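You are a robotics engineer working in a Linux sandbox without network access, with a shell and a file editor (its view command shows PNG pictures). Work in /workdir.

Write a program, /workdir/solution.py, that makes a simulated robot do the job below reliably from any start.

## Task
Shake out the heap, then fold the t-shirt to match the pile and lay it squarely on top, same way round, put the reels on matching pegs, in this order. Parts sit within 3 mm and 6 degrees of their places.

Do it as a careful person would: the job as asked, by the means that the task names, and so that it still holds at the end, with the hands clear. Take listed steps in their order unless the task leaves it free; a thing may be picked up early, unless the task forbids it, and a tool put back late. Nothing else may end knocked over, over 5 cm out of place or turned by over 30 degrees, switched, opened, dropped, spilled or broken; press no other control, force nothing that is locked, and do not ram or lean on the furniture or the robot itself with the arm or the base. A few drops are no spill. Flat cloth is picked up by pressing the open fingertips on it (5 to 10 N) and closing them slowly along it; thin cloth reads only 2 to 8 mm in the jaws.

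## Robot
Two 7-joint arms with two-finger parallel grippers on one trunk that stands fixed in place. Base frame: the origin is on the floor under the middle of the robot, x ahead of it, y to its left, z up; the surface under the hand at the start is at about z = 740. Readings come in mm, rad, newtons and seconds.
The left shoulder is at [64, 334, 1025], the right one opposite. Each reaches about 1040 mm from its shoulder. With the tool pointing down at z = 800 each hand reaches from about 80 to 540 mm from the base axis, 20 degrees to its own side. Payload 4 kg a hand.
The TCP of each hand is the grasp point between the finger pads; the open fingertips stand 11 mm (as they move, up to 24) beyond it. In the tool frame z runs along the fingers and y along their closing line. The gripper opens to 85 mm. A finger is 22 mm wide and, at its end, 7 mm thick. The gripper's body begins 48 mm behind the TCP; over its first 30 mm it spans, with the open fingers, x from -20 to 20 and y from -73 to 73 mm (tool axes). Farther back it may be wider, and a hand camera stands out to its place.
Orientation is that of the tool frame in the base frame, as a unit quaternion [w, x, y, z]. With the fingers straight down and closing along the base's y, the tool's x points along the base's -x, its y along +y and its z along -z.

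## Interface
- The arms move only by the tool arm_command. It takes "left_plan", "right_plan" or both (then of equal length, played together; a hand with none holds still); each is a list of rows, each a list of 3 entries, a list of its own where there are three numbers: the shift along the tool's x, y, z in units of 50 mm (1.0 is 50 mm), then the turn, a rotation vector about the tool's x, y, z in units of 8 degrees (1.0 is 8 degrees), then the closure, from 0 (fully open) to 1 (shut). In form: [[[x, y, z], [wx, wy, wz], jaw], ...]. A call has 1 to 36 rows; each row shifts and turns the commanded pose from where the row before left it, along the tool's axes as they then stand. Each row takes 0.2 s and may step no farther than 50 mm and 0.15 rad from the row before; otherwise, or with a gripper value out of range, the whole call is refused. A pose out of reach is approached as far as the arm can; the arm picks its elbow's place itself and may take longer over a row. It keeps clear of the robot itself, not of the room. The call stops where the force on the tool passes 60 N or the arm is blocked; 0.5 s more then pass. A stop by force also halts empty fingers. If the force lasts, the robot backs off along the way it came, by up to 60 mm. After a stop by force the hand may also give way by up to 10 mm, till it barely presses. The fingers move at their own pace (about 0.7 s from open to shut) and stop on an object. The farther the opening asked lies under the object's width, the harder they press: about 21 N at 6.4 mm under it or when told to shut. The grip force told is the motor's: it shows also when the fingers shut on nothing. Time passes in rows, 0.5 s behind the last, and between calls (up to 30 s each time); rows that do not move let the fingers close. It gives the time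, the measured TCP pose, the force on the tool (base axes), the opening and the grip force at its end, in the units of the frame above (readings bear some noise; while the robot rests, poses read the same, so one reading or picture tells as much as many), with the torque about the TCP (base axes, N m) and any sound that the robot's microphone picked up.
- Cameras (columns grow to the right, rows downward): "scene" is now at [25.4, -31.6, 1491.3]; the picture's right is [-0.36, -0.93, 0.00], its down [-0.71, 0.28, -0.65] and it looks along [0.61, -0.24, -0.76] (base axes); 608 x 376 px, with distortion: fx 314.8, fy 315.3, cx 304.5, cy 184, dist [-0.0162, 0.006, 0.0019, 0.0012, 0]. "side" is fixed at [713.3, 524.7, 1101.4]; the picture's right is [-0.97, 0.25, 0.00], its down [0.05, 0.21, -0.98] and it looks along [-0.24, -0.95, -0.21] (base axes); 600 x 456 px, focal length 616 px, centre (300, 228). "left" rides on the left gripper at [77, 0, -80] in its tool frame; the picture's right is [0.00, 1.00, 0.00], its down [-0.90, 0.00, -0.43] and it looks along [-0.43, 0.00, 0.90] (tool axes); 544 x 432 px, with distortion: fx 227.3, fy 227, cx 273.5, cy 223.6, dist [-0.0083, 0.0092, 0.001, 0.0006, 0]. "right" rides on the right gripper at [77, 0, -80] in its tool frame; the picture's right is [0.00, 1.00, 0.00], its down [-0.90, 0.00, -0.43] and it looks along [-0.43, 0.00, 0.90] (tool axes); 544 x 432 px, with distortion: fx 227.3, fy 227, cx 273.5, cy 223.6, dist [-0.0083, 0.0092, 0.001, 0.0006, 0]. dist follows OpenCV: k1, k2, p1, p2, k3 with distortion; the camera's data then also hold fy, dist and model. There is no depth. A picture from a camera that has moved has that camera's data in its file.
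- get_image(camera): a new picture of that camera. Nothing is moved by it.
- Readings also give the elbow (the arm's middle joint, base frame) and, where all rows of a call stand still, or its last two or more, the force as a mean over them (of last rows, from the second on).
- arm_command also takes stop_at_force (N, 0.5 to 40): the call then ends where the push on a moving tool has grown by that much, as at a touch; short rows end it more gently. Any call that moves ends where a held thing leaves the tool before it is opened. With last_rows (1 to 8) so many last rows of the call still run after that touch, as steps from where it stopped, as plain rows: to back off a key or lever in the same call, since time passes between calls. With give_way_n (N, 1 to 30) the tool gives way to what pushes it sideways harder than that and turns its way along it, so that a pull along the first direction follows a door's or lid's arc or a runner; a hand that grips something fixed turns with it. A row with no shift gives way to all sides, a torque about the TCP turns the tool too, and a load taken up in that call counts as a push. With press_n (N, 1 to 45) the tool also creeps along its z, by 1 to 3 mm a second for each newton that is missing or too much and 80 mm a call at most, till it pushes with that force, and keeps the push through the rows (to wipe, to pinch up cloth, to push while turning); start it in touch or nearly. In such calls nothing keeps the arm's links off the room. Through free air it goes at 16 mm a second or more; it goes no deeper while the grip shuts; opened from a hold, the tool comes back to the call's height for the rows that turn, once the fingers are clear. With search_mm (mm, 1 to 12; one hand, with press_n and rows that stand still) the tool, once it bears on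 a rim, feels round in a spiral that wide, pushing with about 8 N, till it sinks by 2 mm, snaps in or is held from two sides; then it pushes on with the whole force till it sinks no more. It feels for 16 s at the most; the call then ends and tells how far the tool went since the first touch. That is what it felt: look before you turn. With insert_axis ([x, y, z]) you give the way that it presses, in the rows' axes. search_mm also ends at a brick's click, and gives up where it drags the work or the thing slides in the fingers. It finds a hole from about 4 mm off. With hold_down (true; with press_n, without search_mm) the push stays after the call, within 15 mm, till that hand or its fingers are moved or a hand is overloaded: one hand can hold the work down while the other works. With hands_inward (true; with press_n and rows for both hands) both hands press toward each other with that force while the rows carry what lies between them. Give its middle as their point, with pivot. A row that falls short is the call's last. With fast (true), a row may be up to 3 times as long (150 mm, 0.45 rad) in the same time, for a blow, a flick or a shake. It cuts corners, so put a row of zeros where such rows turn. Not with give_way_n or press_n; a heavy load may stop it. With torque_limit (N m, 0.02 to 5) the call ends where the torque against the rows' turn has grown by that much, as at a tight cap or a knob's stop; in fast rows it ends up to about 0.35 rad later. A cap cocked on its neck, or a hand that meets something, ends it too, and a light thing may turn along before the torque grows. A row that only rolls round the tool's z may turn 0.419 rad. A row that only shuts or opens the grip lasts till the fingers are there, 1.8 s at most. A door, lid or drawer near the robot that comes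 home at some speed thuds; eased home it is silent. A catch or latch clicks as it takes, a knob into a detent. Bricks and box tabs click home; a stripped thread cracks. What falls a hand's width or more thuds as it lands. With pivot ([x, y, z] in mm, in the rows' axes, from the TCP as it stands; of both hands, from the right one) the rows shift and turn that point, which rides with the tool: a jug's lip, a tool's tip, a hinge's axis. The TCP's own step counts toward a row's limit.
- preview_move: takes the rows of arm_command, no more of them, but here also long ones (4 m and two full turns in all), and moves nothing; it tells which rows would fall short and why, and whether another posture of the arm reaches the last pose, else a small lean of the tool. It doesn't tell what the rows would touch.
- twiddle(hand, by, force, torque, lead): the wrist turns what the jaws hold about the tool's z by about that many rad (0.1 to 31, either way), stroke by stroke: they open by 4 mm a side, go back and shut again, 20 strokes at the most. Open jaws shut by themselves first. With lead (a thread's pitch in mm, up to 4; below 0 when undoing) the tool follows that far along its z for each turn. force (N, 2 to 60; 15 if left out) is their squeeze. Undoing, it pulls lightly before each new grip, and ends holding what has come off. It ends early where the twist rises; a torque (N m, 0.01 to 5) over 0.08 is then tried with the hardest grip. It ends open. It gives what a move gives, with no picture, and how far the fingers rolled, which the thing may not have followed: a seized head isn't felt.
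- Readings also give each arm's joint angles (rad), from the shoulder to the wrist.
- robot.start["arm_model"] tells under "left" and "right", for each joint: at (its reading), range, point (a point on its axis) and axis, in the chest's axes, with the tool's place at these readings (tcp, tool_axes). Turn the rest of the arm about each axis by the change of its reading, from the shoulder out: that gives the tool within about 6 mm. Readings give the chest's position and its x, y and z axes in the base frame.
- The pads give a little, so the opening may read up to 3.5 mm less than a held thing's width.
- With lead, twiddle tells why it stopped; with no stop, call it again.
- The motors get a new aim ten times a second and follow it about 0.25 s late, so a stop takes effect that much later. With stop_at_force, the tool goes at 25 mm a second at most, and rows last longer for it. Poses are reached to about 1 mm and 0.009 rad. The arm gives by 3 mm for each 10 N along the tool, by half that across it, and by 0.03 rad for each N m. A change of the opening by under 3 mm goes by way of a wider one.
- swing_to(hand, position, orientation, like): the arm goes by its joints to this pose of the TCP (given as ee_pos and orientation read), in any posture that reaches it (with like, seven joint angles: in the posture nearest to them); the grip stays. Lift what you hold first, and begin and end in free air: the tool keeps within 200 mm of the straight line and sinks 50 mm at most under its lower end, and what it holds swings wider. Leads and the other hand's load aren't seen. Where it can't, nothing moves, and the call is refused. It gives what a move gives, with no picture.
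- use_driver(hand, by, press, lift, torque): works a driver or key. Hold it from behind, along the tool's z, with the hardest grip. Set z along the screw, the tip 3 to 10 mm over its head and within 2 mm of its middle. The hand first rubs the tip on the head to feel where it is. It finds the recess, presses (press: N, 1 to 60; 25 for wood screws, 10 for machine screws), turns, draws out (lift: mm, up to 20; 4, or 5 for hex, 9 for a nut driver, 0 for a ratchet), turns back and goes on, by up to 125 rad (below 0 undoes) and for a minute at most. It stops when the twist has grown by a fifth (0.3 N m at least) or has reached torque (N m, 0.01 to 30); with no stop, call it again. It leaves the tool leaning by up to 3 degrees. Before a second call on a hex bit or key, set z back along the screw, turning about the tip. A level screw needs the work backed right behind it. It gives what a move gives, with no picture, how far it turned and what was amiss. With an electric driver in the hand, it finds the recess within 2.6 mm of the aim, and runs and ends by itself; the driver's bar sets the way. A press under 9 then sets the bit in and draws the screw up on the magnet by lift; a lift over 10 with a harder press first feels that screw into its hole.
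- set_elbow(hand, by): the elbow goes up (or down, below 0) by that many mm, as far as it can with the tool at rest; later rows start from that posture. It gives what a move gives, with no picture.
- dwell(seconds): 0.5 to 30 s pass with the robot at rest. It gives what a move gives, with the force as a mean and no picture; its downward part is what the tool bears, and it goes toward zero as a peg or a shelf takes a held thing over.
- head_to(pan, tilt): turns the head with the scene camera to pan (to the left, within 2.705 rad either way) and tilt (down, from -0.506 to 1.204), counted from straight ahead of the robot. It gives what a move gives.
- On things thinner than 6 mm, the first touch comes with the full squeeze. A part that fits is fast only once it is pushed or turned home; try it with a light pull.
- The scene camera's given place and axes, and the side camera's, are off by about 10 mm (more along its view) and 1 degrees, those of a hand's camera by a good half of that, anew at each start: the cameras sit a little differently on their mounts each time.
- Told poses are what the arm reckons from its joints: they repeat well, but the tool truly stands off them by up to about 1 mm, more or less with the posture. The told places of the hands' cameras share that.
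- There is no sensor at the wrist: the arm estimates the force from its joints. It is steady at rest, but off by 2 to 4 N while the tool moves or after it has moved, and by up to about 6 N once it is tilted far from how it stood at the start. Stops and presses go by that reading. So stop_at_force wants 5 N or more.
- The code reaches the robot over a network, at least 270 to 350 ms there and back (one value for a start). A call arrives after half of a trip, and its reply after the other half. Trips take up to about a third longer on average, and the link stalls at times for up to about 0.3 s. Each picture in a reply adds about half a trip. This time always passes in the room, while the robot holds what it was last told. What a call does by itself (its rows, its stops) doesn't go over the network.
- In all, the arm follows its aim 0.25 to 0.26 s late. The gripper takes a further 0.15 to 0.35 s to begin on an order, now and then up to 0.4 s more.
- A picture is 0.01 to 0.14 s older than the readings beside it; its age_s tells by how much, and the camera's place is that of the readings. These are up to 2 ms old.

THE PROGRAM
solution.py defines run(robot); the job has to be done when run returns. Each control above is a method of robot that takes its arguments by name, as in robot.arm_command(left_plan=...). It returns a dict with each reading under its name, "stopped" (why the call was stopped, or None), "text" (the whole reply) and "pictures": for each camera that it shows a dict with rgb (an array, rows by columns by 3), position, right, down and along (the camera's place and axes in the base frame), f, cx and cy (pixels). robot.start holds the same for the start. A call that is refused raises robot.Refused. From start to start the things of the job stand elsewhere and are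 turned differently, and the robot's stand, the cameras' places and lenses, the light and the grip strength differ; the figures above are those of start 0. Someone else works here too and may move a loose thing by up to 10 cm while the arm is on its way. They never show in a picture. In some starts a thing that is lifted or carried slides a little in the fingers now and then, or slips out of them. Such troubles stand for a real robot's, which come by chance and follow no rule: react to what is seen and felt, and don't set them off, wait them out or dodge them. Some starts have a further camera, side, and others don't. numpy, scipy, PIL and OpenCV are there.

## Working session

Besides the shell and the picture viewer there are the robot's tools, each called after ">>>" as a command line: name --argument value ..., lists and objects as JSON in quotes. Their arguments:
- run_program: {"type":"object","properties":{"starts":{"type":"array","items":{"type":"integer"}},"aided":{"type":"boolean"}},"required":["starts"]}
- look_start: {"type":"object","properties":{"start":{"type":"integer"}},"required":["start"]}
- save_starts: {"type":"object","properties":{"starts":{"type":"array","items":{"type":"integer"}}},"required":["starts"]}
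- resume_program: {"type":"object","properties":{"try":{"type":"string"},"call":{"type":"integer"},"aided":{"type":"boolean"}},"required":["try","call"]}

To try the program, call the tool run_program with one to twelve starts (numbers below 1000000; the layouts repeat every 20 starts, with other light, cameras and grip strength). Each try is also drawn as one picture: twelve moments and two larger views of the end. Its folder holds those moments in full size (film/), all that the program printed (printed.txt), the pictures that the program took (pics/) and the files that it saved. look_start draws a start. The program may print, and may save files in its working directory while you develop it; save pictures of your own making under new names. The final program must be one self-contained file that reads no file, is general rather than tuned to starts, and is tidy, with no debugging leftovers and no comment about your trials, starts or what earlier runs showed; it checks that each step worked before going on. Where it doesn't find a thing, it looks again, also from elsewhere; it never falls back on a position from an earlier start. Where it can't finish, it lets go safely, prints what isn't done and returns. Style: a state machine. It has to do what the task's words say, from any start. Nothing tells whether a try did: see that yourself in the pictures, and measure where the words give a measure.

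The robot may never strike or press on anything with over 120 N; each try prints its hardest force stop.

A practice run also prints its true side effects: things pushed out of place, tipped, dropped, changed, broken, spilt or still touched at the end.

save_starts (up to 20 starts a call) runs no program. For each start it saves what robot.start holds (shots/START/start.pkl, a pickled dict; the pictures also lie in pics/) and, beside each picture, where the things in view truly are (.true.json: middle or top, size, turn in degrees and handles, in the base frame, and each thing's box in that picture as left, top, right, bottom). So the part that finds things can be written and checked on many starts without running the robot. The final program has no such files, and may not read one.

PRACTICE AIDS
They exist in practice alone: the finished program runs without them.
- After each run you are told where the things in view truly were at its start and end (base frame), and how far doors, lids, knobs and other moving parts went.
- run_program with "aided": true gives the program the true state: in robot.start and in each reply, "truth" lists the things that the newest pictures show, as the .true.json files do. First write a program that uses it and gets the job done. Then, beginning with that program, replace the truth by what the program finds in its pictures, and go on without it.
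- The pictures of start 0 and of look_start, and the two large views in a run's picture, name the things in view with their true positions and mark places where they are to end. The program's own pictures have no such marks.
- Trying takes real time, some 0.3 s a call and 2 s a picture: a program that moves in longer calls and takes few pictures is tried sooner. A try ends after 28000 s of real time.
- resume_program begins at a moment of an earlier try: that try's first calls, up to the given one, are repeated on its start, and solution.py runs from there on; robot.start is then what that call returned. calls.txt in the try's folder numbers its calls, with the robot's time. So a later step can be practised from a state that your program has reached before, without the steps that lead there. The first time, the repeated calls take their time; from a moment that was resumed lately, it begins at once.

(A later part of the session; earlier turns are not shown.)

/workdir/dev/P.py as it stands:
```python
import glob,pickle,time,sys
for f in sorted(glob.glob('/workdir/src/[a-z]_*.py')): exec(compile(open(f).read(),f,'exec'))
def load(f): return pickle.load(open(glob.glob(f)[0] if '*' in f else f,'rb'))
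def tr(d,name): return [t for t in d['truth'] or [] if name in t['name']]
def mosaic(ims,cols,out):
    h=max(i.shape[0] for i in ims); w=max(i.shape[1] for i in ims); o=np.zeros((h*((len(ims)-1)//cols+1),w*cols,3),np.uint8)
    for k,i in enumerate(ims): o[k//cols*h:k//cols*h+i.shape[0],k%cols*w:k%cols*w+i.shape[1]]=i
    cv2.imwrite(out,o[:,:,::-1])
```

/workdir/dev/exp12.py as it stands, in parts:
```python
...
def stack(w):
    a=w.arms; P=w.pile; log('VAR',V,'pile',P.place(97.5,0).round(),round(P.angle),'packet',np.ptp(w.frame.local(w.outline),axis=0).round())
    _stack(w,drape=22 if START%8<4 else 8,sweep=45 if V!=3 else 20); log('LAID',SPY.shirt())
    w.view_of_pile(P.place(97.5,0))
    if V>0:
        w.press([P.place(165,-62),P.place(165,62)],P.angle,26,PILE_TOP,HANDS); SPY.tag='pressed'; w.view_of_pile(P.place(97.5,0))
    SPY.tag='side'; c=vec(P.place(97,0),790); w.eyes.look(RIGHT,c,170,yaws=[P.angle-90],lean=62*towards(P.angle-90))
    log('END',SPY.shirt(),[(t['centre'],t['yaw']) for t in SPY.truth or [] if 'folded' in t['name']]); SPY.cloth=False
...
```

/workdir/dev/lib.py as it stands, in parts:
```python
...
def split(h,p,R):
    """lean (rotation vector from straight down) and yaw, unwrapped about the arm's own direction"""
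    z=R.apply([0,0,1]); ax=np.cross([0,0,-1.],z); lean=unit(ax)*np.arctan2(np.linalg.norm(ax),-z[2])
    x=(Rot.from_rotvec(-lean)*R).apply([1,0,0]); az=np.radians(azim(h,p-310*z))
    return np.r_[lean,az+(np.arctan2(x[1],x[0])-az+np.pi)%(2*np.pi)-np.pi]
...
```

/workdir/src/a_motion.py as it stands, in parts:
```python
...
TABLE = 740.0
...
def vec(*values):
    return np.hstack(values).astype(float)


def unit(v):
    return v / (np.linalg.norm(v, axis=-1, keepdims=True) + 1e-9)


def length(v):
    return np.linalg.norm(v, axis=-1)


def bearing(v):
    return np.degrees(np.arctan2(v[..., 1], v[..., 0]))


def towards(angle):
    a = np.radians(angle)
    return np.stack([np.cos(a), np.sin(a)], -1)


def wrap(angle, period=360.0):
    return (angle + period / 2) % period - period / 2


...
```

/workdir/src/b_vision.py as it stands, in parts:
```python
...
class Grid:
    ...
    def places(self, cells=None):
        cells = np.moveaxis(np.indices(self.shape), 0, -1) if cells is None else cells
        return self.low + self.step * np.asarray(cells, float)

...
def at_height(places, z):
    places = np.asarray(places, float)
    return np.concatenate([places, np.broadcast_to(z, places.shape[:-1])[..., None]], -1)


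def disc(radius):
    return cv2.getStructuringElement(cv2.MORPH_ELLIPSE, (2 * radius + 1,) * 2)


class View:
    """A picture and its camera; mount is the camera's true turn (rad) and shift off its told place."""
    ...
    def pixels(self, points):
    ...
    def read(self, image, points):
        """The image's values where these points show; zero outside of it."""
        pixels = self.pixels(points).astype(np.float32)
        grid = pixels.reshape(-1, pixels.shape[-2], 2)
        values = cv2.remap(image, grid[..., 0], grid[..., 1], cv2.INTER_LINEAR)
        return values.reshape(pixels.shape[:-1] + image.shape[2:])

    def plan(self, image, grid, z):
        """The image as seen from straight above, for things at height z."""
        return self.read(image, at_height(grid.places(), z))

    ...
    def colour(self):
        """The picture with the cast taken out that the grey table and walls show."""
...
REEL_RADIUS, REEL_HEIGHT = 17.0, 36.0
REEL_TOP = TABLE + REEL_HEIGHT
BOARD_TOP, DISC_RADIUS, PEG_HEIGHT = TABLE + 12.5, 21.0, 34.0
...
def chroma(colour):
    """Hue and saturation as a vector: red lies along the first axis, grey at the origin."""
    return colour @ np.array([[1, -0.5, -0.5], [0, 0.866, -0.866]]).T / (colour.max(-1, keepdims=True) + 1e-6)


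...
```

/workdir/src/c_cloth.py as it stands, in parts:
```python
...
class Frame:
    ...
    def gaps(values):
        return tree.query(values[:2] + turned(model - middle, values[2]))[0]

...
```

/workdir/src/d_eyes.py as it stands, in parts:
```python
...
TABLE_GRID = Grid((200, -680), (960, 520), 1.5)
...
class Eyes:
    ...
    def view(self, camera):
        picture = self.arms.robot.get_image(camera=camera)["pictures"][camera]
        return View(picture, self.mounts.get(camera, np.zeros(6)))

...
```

```bash
cd /workdir; cat >> src/b_vision.py <<'E'


def wool_and_wood(view, hue):
    """How much each pixel has the colour of this wool, and how much that of wood."""
    values = chroma(view.colour)
    least = 0.46 if abs(wrap(hue - WOOD_HUE)) < 24 else 0.26
    wool = np.exp(-(wrap(bearing(values) - hue) / 14) ** 2) * np.clip((length(values) - least) / 0.1, 0, 1)
    wood = np.exp(-(length(values - 0.35 * towards(WOOD_HUE)) / 0.13) ** 2)
    return np.stack([wool, wood], -1).astype(np.float32)


def wool_patches(view, grid, hue):
    """Places where this wool's colour shows, the plainest first."""
    share = cv2.GaussianBlur(view.plan(wool_and_wood(view, hue), grid, TABLE + 24)[..., 0], (0, 0), 8 / grid.step)
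    peaks = np.argwhere((share > 0.4) & (share == cv2.dilate(share, disc(int(16 / grid.step)))))
    return grid.places(peaks[np.argsort(-share[tuple(peaks.T)])])


def reel_likeness(view, colours, centres, axes):
    """For each pose of a reel, how well the view shows wool and wood where that pose has them."""
    sight = unit(view.place - centres)
    end_on = np.sum(sight * axes, -1, keepdims=True)
    front = unit(sight - end_on * axes)
    basis = np.stack([front, np.cross(axes, front), axes * np.sign(end_on + 1e-9)], 1)

    def shares(radii, angles, levels):
        model = [vec(r * towards(a), h) for r in radii for a in angles for h in levels]
        return view.read(colours, centres[:, None] + np.array(model) @ basis).mean(1)

    side = shares([16], (-62, -40, -14, 14, 40, 62), (-12, -6, 0, 6, 11))[:, 0]
    rims = shares([17], (-50, -17, 17, 50), (-16.3, 16.3)) @ (-0.5, 1)
    face = shares([8, 14.5], range(0, 360, 45), [18]) @ (-1, 1)
    beside = shares([21], (-95, 95), (-9, 0, 9))[:, 0]
    facing = np.abs(end_on[:, 0])
    return (1 - 0.6 * facing ** 2) * (side + 0.4 * rims) + 0.84 * facing ** 2 * face - 0.4 * beside


def fit_reel(views, hue, place):
    """The middle and the axis of a reel near this place, however it lies, and how well the views agree."""
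    random = np.random.default_rng(0)
    colours = [wool_and_wood(view, hue) for view in views]
    count = 6000
    kind = random.random((count, 1))
    axes = unit(random.normal(size=(count, 3)) * np.select([kind < 0.6, kind < 0.8], [vec(1, 1, 0), vec(0, 0, 1)], 1))
    heights = random.choice([TABLE, TABLE, BOARD_TOP, BOARD_TOP, TABLE + 24, REEL_TOP], count) + REEL_RADIUS
    centres = at_height(place + random.uniform(-30, 30, (count, 2)), heights)
    for spread in (4, 3, 2.2, 1.6, 1.1, 0.8, 0.5, 0.3, 0):
        scores = np.mean([reel_likeness(view, colour, centres, axes) for view, colour in zip(views, colours)], 0)
        best = np.repeat(np.argsort(-scores)[:int(10 + 20 * spread)], 25)
        centres = centres[best] + random.normal(0, spread, (len(best), 3))
        axes = unit(axes[best] + random.normal(0, spread / 18, (len(best), 3)))
        centres[:, 2] = np.maximum(centres[:, 2], TABLE + REEL_RADIUS)
    return centres[0], axes[0] * np.sign(axes[0, 2] + 1e-9), scores.max()
E
sed -i 's/^BOARD_TOP, DISC_RADIUS, PEG_HEIGHT = .*/&\nWOOD_HUE = 29.0/' src/b_vision.py
cd dev; cat > tmp.py <<'E'
from P import *
import os
H=dict(red=1,orange=22,yellow=47,green=124,blue=-136,purple=-86); ims=[]; rng=np.random.default_rng(1)
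fs=sorted(glob.glob('../runs/013_start*/p*_near*.pkl'))
for f,g in zip(fs[::2],fs[1::2]):
    dd=os.path.dirname(f); m=load(dd+'/mount.pkl'); d=load(g); name=f.split('near')[1][:-4]; t=[t for t in tr(d,name) if 'reel' in t['name']][0]; c=np.array(t['centre'])
    vs=[View(load(x)['pic'],m) for x in (f,g)]; wf=glob.glob(f"{dd}/p{int(f.split('/p')[-1][:2])-1:02d}*")[0]; vw=View(load(wf)['pic'],m)
    ps=wool_patches(vw,TABLE_GRID,H[name]); gaps=length(ps-c[:2]).round()
    t0=time.time(); cc,a,s=fit_reel(vs,H[name],c[:2]+rng.normal(0,8,2))
    print(f.split('start')[1][:6],name[:3],'tilt',t['tilt'],'z',c[2],'| err',(cc-c).round(),'tilt',round(np.degrees(np.arccos(a[2]))),'head',round(wrap(bearing(a)-t['yaw'],180)) if 20<t['tilt']<160 else '','s',round(s,2),gaps.astype(int))
print(time.time()-t0)
E
python3 tmp.py
```

```text
0/p13_ pur tilt 90 z 757.0 | err [0. 1. 0.] tilt 90 head -89 s 1.06 [110   1]
0/p17_ blu tilt 0 z 758.0 | err [0. 1. 2.] tilt 4 head  s 0.97 [281]
0/p23_ yel tilt 0 z 770.0 | err [1. 0. 1.] tilt 7 head  s 1.07 [32]
0/p27_ ora tilt 90 z 757.0 | err [1. 2. 0.] tilt 88 head 88 s 1.25 [68  2]
0/p31_ red tilt 90 z 769.0 | err [-0.  1. -1.] tilt 86 head 88 s 1.17 [41  2]
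1/p13_ pur tilt 90 z 757.0 | err [1. 2. 0.] tilt 88 head -89 s 0.97 [146   1]
1/p19_ gre tilt 180 z 758.0 | err [-1.  1.  1.] tilt 6 head  s 0.91 [178]
1/p25_ ora tilt 0 z 758.0 | err [-1.  0.  1.] tilt 2 head  s 1.13 [107]
10/p15 blu tilt 90 z 769.0 | err [-1. -0. -0.] tilt 90 head -89 s 1.15 [47  4]
10/p20 gre tilt 0 z 770.0 | err [0. 0. 2.] tilt 3 head  s 0.98 []
10/p24 yel tilt 0 z 770.0 | err [ 1. -1.  2.] tilt 4 head  s 1.08 [32]
10/p28 ora tilt 180 z 758.0 | err [1. 0. 2.] tilt 1 head  s 1.13 [91]
10/p32 red tilt 90 z 757.0 | err [ 0. -0.  0.] tilt 90 head -90 s 1.35 [ 1 69]
11/p13 pur tilt 90 z 757.0 | err [ 0. -2.  0.] tilt 86 head -87 s 1.03 [221   1]
11/p17 blu tilt 90 z 757.0 | err [-0. -1.  0.] tilt 89 head 89 s 1.17 [220   2]
11/p21 gre tilt 90 z 757.0 | err [ 0. -1.  0.] tilt 87 head -89 s 1.06 [177   2]
11/p27 ora tilt 0 z 770.0 | err [ 1. -1.  1.] tilt 1 head  s 1.14 []
11/p31 red tilt 0 z 758.0 | err [-0. -1.  1.] tilt 1 head  s 1.16 [76]
2/p13_ pur tilt 90 z 757.0 | err [ 0. -1.  0.] tilt 90 head -90 s 1.01 [76  5]
2/p17_ blu tilt 0 z 794.0 | err [ 2. -0.  0.] tilt 2 head  s 1.05 [260]
2/p21_ gre tilt 90 z 757.0 | err [-0. -2.  0.] tilt 86 head 90 s 1.13 [482   8]
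2/p25_ yel tilt 0 z 770.0 | err [ 1. -1.  2.] tilt 1 head  s 1.14 [77]
2/p29_ ora tilt 0 z 758.0 | err [ 2. -1.  2.] tilt 1 head  s 0.85 [164]
2/p33_ red tilt 0 z 770.0 | err [ 0. -1.  1.] tilt 1 head  s 1.07 []
3/p15_ pur tilt 90 z 757.0 | err [ 0. -1.  0.] tilt 90 head -89 s 0.97 [153   3]
3/p19_ blu tilt 90 z 757.0 | err [ 0. -0.  0.] tilt 90 head -90 s 1.13 [227   2]
3/p23_ gre tilt 0 z 770.0 | err [-1.  1.  1.] tilt 7 head  s 0.93 [78]
3/p27_ yel tilt 0 z 758.0 | err [0. 1. 2.] tilt 1 head  s 1.07 [143]
3/p32_ ora tilt 180 z 758.0 | err [-0.  0.  2.] tilt 1 head  s 1.13 [78]
3/p36_ red tilt 0 z 758.0 | err [ 0. -0.  2.] tilt 0 head  s 1.17 [90]
4/p15_ blu tilt 90 z 757.0 | err [-0. -0.  0.] tilt 89 head 89 s 1.18 [559]
4/p19_ gre tilt 0 z 758.0 | err [-2. -1. -0.] tilt 9 head  s 0.9 [172]
4/p27_ red tilt 0 z 770.0 | err [-1. -1.  1.] tilt 2 head  s 1.06 []
5/p17_ gre tilt 180 z 758.0 | err [-1.  0.  2.] tilt 4 head  s 0.94 [160]
5/p21_ yel tilt 27 z 795.0 | err [ 0.  3. -2.] tilt 23 head -23 s 1.04 [10]
6/p13_ pur tilt 0 z 758.0 | err [ 1. -2.  1.] tilt 6 head  s 0.92 [172]
6/p17_ blu tilt 48 z 780.0 | err [ 0. -1.  1.] tilt 49 head 77 s 1.21 [259]
6/p23_ yel tilt 0 z 758.0 | err [-0. -1.  1.] tilt 2 head  s 1.09 [157]
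6/p27_ ora tilt 48 z 764.0 | err [ 0. -1.  1.] tilt 48 head -76 s 1.12 [209]
6/p31_ red tilt 180 z 758.0 | err [ 0. -1.  2.] tilt 1 head  s 1.06 [77]
7/p13_ pur tilt 90 z 769.0 | err [-1.  1. -2.] tilt 90 head -89 s 1.1 [ 2 41]
7/p17_ blu tilt 90 z 757.0 | err [-1.  1.  0.] tilt 90 head -90 s 1.13 [139]
7/p21_ gre tilt 90 z 757.0 | err [-0.  3.  0.] tilt 89 head -89 s 1.14 [107   2]
7/p25_ yel tilt 0 z 758.0 | err [-1.  1.  1.] tilt 2 head  s 1.1 [244  17]
7/p29_ ora tilt 89 z 769.0 | err [-1. -0. -3.] tilt 89 head 88 s 1.23 [74  4]
7/p33_ red tilt 90 z 753.0 | err [-0.  3.  4.] tilt 79 head -89 s 1.0 [549  31]
8/p15_ pur tilt 90 z 769.0 | err [ 1. -1. -2.] tilt 89 head 90 s 1.1 [39  5]
8/p19_ blu tilt 90 z 757.0 | err [0. 0. 0.] tilt 89 head -89 s 1.14 [177   1]
8/p23_ gre tilt 0 z 758.0 | err [1. 1. 1.] tilt 2 head  s 0.89 [150]
8/p27_ yel tilt 90 z 769.0 | err [ 1. -1. -1.] tilt 89 head -90 s 1.25 [42  3]
8/p31_ ora tilt 0 z 758.0 | err [1. 0. 2.] tilt 1 head  s 1.08 [66]
8/p35_ red tilt 0 z 758.0 | err [ 1. -1.  1.] tilt 1 head  s 1.11 [81]
9/p15_ blu tilt 90 z 757.0 | err [1. 0. 0.] tilt 90 head -90 s 1.23 [246   4]
9/p21_ yel tilt 180 z 758.0 | err [ 1. -0.  2.] tilt 1 head  s 1.13 [81]
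0.23047780990600586
```

```bash
cd /workdir/dev; cat > tmp.py <<'E'
from P import *
import os
H=dict(red=1,orange=22,yellow=47,green=124,blue=-136,purple=-86); out=[]
fs=sorted(glob.glob('../runs/013_start*/p*_near*.pkl'))
for f,g in list(zip(fs[::2],fs[1::2])):
    dd=os.path.dirname(f); m=load(dd+'/mount.pkl'); d=load(g); pegs=load(dd+'/pegs.pkl'); name=f.split('near')[1][:-4]; c=np.array([t for t in tr(d,name) if 'reel' in t['name']][0]['centre'])
    if length(c[:2]-(770,-450))>70: continue
    vs=[View(load(x)['pic'],m) for x in (f,g)]; r=''
    for n,h in H.items():
        t=[t for t in tr(d,n) if 'reel' in t['name']]; p=pegs[np.argmin(abs(wrap(pegs[:,2]-h))),:2]
        cc,a,s=fit_reel(vs,h,p); ok=t and length(cc-t[0]['centre'])<5
        r+=f" {n[:3]}:{'T' if ok else 'f'}{s:.2f}"
    print(f.split('start')[1][:6],r)
E
python3 tmp.py
```

```text
0/p23_  red:f0.92 ora:f0.92 yel:T1.07 gre:T0.96 blu:f0.97 pur:f0.94
10/p15  red:f0.93 ora:f0.79 yel:f0.70 gre:f0.59 blu:f0.87 pur:f0.98
10/p20  red:f0.91 ora:f0.92 yel:f0.83 gre:T0.98 blu:T1.06 pur:T0.99
10/p24  red:f0.93 ora:f0.86 yel:T1.08 gre:T1.00 blu:T1.13 pur:T1.02
11/p27  red:f0.80 ora:T1.14 yel:T1.04 gre:f0.94 blu:f0.96 pur:f0.97
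2/p25_  red:f0.88 ora:f0.91 yel:f0.92 gre:f0.97 blu:f0.96 pur:f0.93
2/p33_  red:T1.06 ora:f0.98 yel:f0.92 gre:f0.94 blu:f1.02 pur:f0.96
4/p27_  red:T1.06 ora:T1.14 yel:T1.11 gre:f0.83 blu:f1.02 pur:T0.99
5/p21_  red:f0.85 ora:f0.88 yel:T1.04 gre:f0.83 blu:T1.02 pur:T0.97
7/p13_  red:f0.89 ora:f0.93 yel:f0.87 gre:f0.86 blu:f0.91 pur:T1.10
8/p15_  red:f0.87 ora:f0.86 yel:f0.94 gre:f0.66 blu:f0.90 pur:T1.10
8/p27_  red:f0.82 ora:f0.65 yel:T1.25 gre:f0.51 blu:f0.91 pur:T1.13
```

```bash
cd /workdir; python3 - <<'E'
p='src/b_vision.py'; s=open(p).read()
s=s.replace('''    wood = np.exp(-(length(values - 0.35 * towards(WOOD_HUE)) / 0.13) ** 2)
''','''    pale = np.clip(view.colour[..., 0] / np.median(view.colour[..., 0]) / 0.25 - 3.2, 0, 1)
    wood = np.exp(-(length(values - 0.35 * towards(WOOD_HUE)) / 0.13) ** 2) * pale
''').replace("how much that of wood.","how much that of a reel's pale wood.")
open(p,'w').write(s)
E
cd dev; python3 tmp.py; cat > tmp2.py <<'E'
from P import *
import os
H=dict(red=1,orange=22,yellow=47,green=124,blue=-136,purple=-86); rng=np.random.default_rng(1); R=[]
fs=sorted(glob.glob('../runs/013_start*/p*_near*.pkl'))
for f,g in zip(fs[::2],fs[1::2]):
    dd=os.path.dirname(f); m=load(dd+'/mount.pkl'); d=load(g); name=f.split('near')[1][:-4]; t=[t for t in tr(d,name) if 'reel' in t['name']][0]; c=np.array(t['centre'])
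    vs=[View(load(x)['pic'],m) for x in (f,g)]; cc,a,s=fit_reel(vs,H[name],c[:2]+rng.normal(0,8,2))
    R.append((round(s,2),round(length(cc-c)),round(np.degrees(np.arccos(a[2]))-min(t['tilt'],180-t['tilt'])),round(wrap(bearing(a)-t['yaw']-90,180)) if t['tilt']==90 else 0,t['tilt']))
print([tuple(float(x) if i==0 else int(x) for i,x in enumerate(r)) for r in sorted(R)])
E
python3 tmp2.py
```

```text
0/p23_  red:f0.84 ora:f0.84 yel:T1.03 gre:T0.92 blu:f0.87 pur:f0.83
10/p15  red:f0.84 ora:f0.68 yel:f0.55 gre:f0.42 blu:f0.76 pur:T0.96
10/p20  red:f0.81 ora:f0.79 yel:f0.73 gre:T0.95 blu:T1.00 pur:T0.97
10/p24  red:f0.85 ora:f0.75 yel:T1.01 gre:T0.95 blu:T1.07 pur:T1.00
11/p27  red:f0.74 ora:T1.12 yel:T1.02 gre:f0.76 blu:f0.83 pur:f0.83
2/p25_  red:f0.77 ora:f0.87 yel:f0.78 gre:f0.83 blu:f0.84 pur:f0.80
2/p33_  red:T1.03 ora:f0.93 yel:f0.75 gre:f0.80 blu:f0.89 pur:f0.82
4/p27_  red:T1.03 ora:T1.12 yel:T1.09 gre:f0.67 blu:f0.89 pur:T0.98
5/p21_  red:f0.76 ora:f0.79 yel:T1.01 gre:f0.75 blu:T1.00 pur:T0.95
7/p13_  red:f0.79 ora:f0.82 yel:f0.81 gre:f0.71 blu:f0.75 pur:T1.04
8/p15_  red:f0.77 ora:f0.77 yel:f0.84 gre:f0.54 blu:f0.80 pur:T1.01
8/p27_  red:f0.73 ora:f0.59 yel:T1.17 gre:f0.39 blu:f0.79 pur:T1.04
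[(0.6, 1, 3, 0, 0), (0.79, 6, -16, 1, 90), (0.83, 1, 6, 0, 0), (0.84, 1, -1, 0, 90), (0.87, 2, 9, 0, 0), (0.88, 1, 7, 0, 180), (0.89, 1, -2, 1, 90), (0.89, 2, 9, 0, 0), (0.89, 3, -4, 2, 90), (0.9, 2, 7, 0, 0), (0.91, 0, 0, -1, 90), (0.92, 1, 8, 0, 180), (0.92, 2, -2, 4, 90), (0.92, 2, 0, 0, 48), (0.95, 1, 8, 0, 0), (0.95, 2, 7, 0, 0), (0.96, 1, -1, 0, 90), (0.97, 2, 0, 1, 90), (0.98, 1, 3, 0, 0), (1.0, 1, -1, 0, 90), (1.0, 2, 0, 0, 0), (1.0, 2, 2, 0, 0), (1.0, 2, 2, 0, 180), (1.01, 0, 0, 0, 90), (1.01, 1, 0, 1, 90), (1.01, 3, -2, 1, 90), (1.01, 3, 2, 0, 0), (1.01, 4, -3, 0, 27), (1.02, 1, -1, -1, 90), (1.03, 2, 2, 0, 0), (1.03, 2, 2, 0, 0), (1.03, 2, 9, 0, 0), (1.03, 3, -2, 1, 90), (1.04, 1, 4, 0, 0), (1.04, 2, 0, 1, 90), (1.04, 2, 4, 0, 0), (1.05, 2, -5, 0, 90), (1.06, 2, 2, 0, 0), (1.06, 2, 2, 0, 180), (1.06, 2, 2, 0, 180), (1.07, 1, 1, 0, 0), (1.07, 2, 2, 0, 0), (1.07, 2, 2, 0, 180), (1.08, 1, 1, 0, 48), (1.09, 2, 2, 0, 0), (1.1, 1, -1, 0, 90), (1.1, 2, 1, 0, 0), (1.12, 1, -1, 1, 90), (1.12, 2, 2, 0, 0), (1.13, 2, -5, -3, 90), (1.15, 3, -7, -1, 90), (1.17, 2, -3, -3, 90), (1.2, 3, 0, 0, 89), (1.27, 0, 0, 0, 90)]
```

```bash
cd /workdir; python3 - <<'E'
p='src/b_vision.py'; s=open(p).read()
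a=s.index('def fit_reel')
s=s[:a]+'''def fit_reel(views, pegs, peg, place):
    """The middle and the axis of this peg's reel near a place, however it lies, and how well the views agree."""
    random = np.random.default_rng(0)
    colours = [wool_and_wood(view, pegs[peg, 2]) for view in views]
    own_disc = at_height(pegs[peg, :2] + (DISC_RADIUS + 1) * towards(np.arange(0, 360, 15)), BOARD_TOP)
    for view, colour in zip(views, colours):
        doubt = cv2.fillConvexPoly(np.ones(colour.shape[:2], np.float32), view.pixels(own_disc).astype(np.int32), 0.7)
        colour[..., 0] *= doubt
    count = 6000
    kind = random.random((count, 1))
    axes = unit(random.normal(size=(count, 3)) * np.select([kind < 0.6, kind < 0.8], [vec(1, 1, 0), vec(0, 0, 1)], 1))
    centres = at_height(place + random.uniform(-32, 32, (count, 2)), TABLE + random.choice([0, 0, 0, 30, 42, 54], count))
    for spread in (4, 3, 2.2, 1.6, 1.1, 0.8, 0.5, 0.3, 0):
        centres[:, 2] = np.maximum(centres[:, 2], ground_at(centres[:, :2], pegs) + REEL_RADIUS)
        scores = np.mean([reel_likeness(view, colour, centres, axes) for view, colour in zip(views, colours)], 0)
        best = np.repeat(np.argsort(-scores)[:int(10 + 20 * spread)], 25)
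        centres = centres[best] + random.normal(0, spread, (len(best), 3))
        axes = unit(axes[best] + random.normal(0, spread / 18, (len(best), 3)))
    return centres[0], axes[0] * np.sign(axes[0, 2] + 1e-9), scores.max()


def ground_at(places, pegs):
    """The height of the board around the pegs, and of the table elsewhere."""
    return np.where(length(places[..., None, :] - pegs[:, :2]).min(-1) < 39, BOARD_TOP, TABLE)
'''
open(p,'w').write(s)
E
cd dev; sed -i 's/fit_reel(vs,h,p)/fit_reel(vs,pegs,np.argmin(abs(wrap(pegs[:,2]-h))),p)/' tmp.py; sed -i "s/fit_reel(vs,H\[name\],/fit_reel(vs,load(dd+'\/pegs.pkl'),np.argmin(abs(wrap(load(dd+'\/pegs.pkl')[:,2]-H[name]))),/" tmp2.py; python3 tmp.py; python3 tmp2.py | cut -c1-700
```

```text
0/p23_  red:f0.68 ora:f0.59 yel:T0.99 gre:T0.83 blu:f0.43 pur:f0.62
10/p15  red:f0.43 ora:f0.42 yel:f0.41 gre:f0.60 blu:T0.97 pur:T0.84
10/p20  red:f0.46 ora:f0.59 yel:f0.57 gre:T0.86 blu:T1.00 pur:T0.87
10/p24  red:f0.71 ora:f0.63 yel:T1.01 gre:T0.84 blu:T1.01 pur:T0.88
11/p27  red:f0.58 ora:T0.98 yel:T0.91 gre:f0.66 blu:f0.63 pur:f0.41
2/p25_  red:f0.43 ora:f0.73 yel:f0.43 gre:f0.65 blu:f0.43 pur:f0.40
2/p33_  red:T0.90 ora:f0.68 yel:f0.49 gre:f0.65 blu:f0.42 pur:f0.41
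4/p27_  red:T0.91 ora:T0.99 yel:T0.95 gre:f0.55 blu:f0.62 pur:T0.86
5/p21_  red:f0.44 ora:f0.44 yel:T0.96 gre:f0.51 blu:T0.89 pur:T0.87
7/p13_  red:f0.46 ora:f0.43 yel:f0.50 gre:f0.42 blu:f0.44 pur:T0.96
8/p15_  red:f0.45 ora:f0.44 yel:f0.46 gre:f0.39 blu:f0.41 pur:T0.96
8/p27_  red:f0.44 ora:f0.37 yel:T1.14 gre:f0.27 blu:f0.44 pur:T0.99
[(0.6, 2, 3, 0, 0), (0.79, 6, -16, 0, 90), (0.83, 1, 6, 0, 0), (0.84, 1, -1, -2, 90), (0.86, 1, 7, 0, 0), (0.86, 1, 8, 0, 0), (0.88, 1, -2, 1, 90), (0.88, 1, 8, 0, 180), (0.89, 2, 8, 0, 0), (0.9, 0, 0, 0, 90), (0.9, 2, 1, 0, 0), (0.9, 2, 6, 0, 0), (0.9, 3, -3, 2, 90), (0.91, 3, 5, 0, 0), (0.92, 1, 8, 0, 180), (0.92, 2, -4, 3, 90), (0.92, 2, 0, 0, 48), (0.94, 1, 0, 1, 90), (0.95, 2, 5, 0, 0), (0.96, 2, -2, 2, 90), (0.96, 2, 0, 0, 90), (0.96, 3, -4, 0, 27), (0.97, 1, -1, 3, 90), (0.98, 1, -1, 2, 90), (0.98, 1, 4, 0, 0), (0.98, 2, 2, 0, 0), (0.99, 2, 2, 0, 180), (0.99, 2, 5, 0, 0), (1.0, 1, -1, 0, 90), (1.0, 2, 1, 0, 0), (1.0, 2, 2, 0, 0), (1.01, 1, -1, 0, 90), (1.01, 3, 4, 0, 0), (1.02, 1, -1,
```

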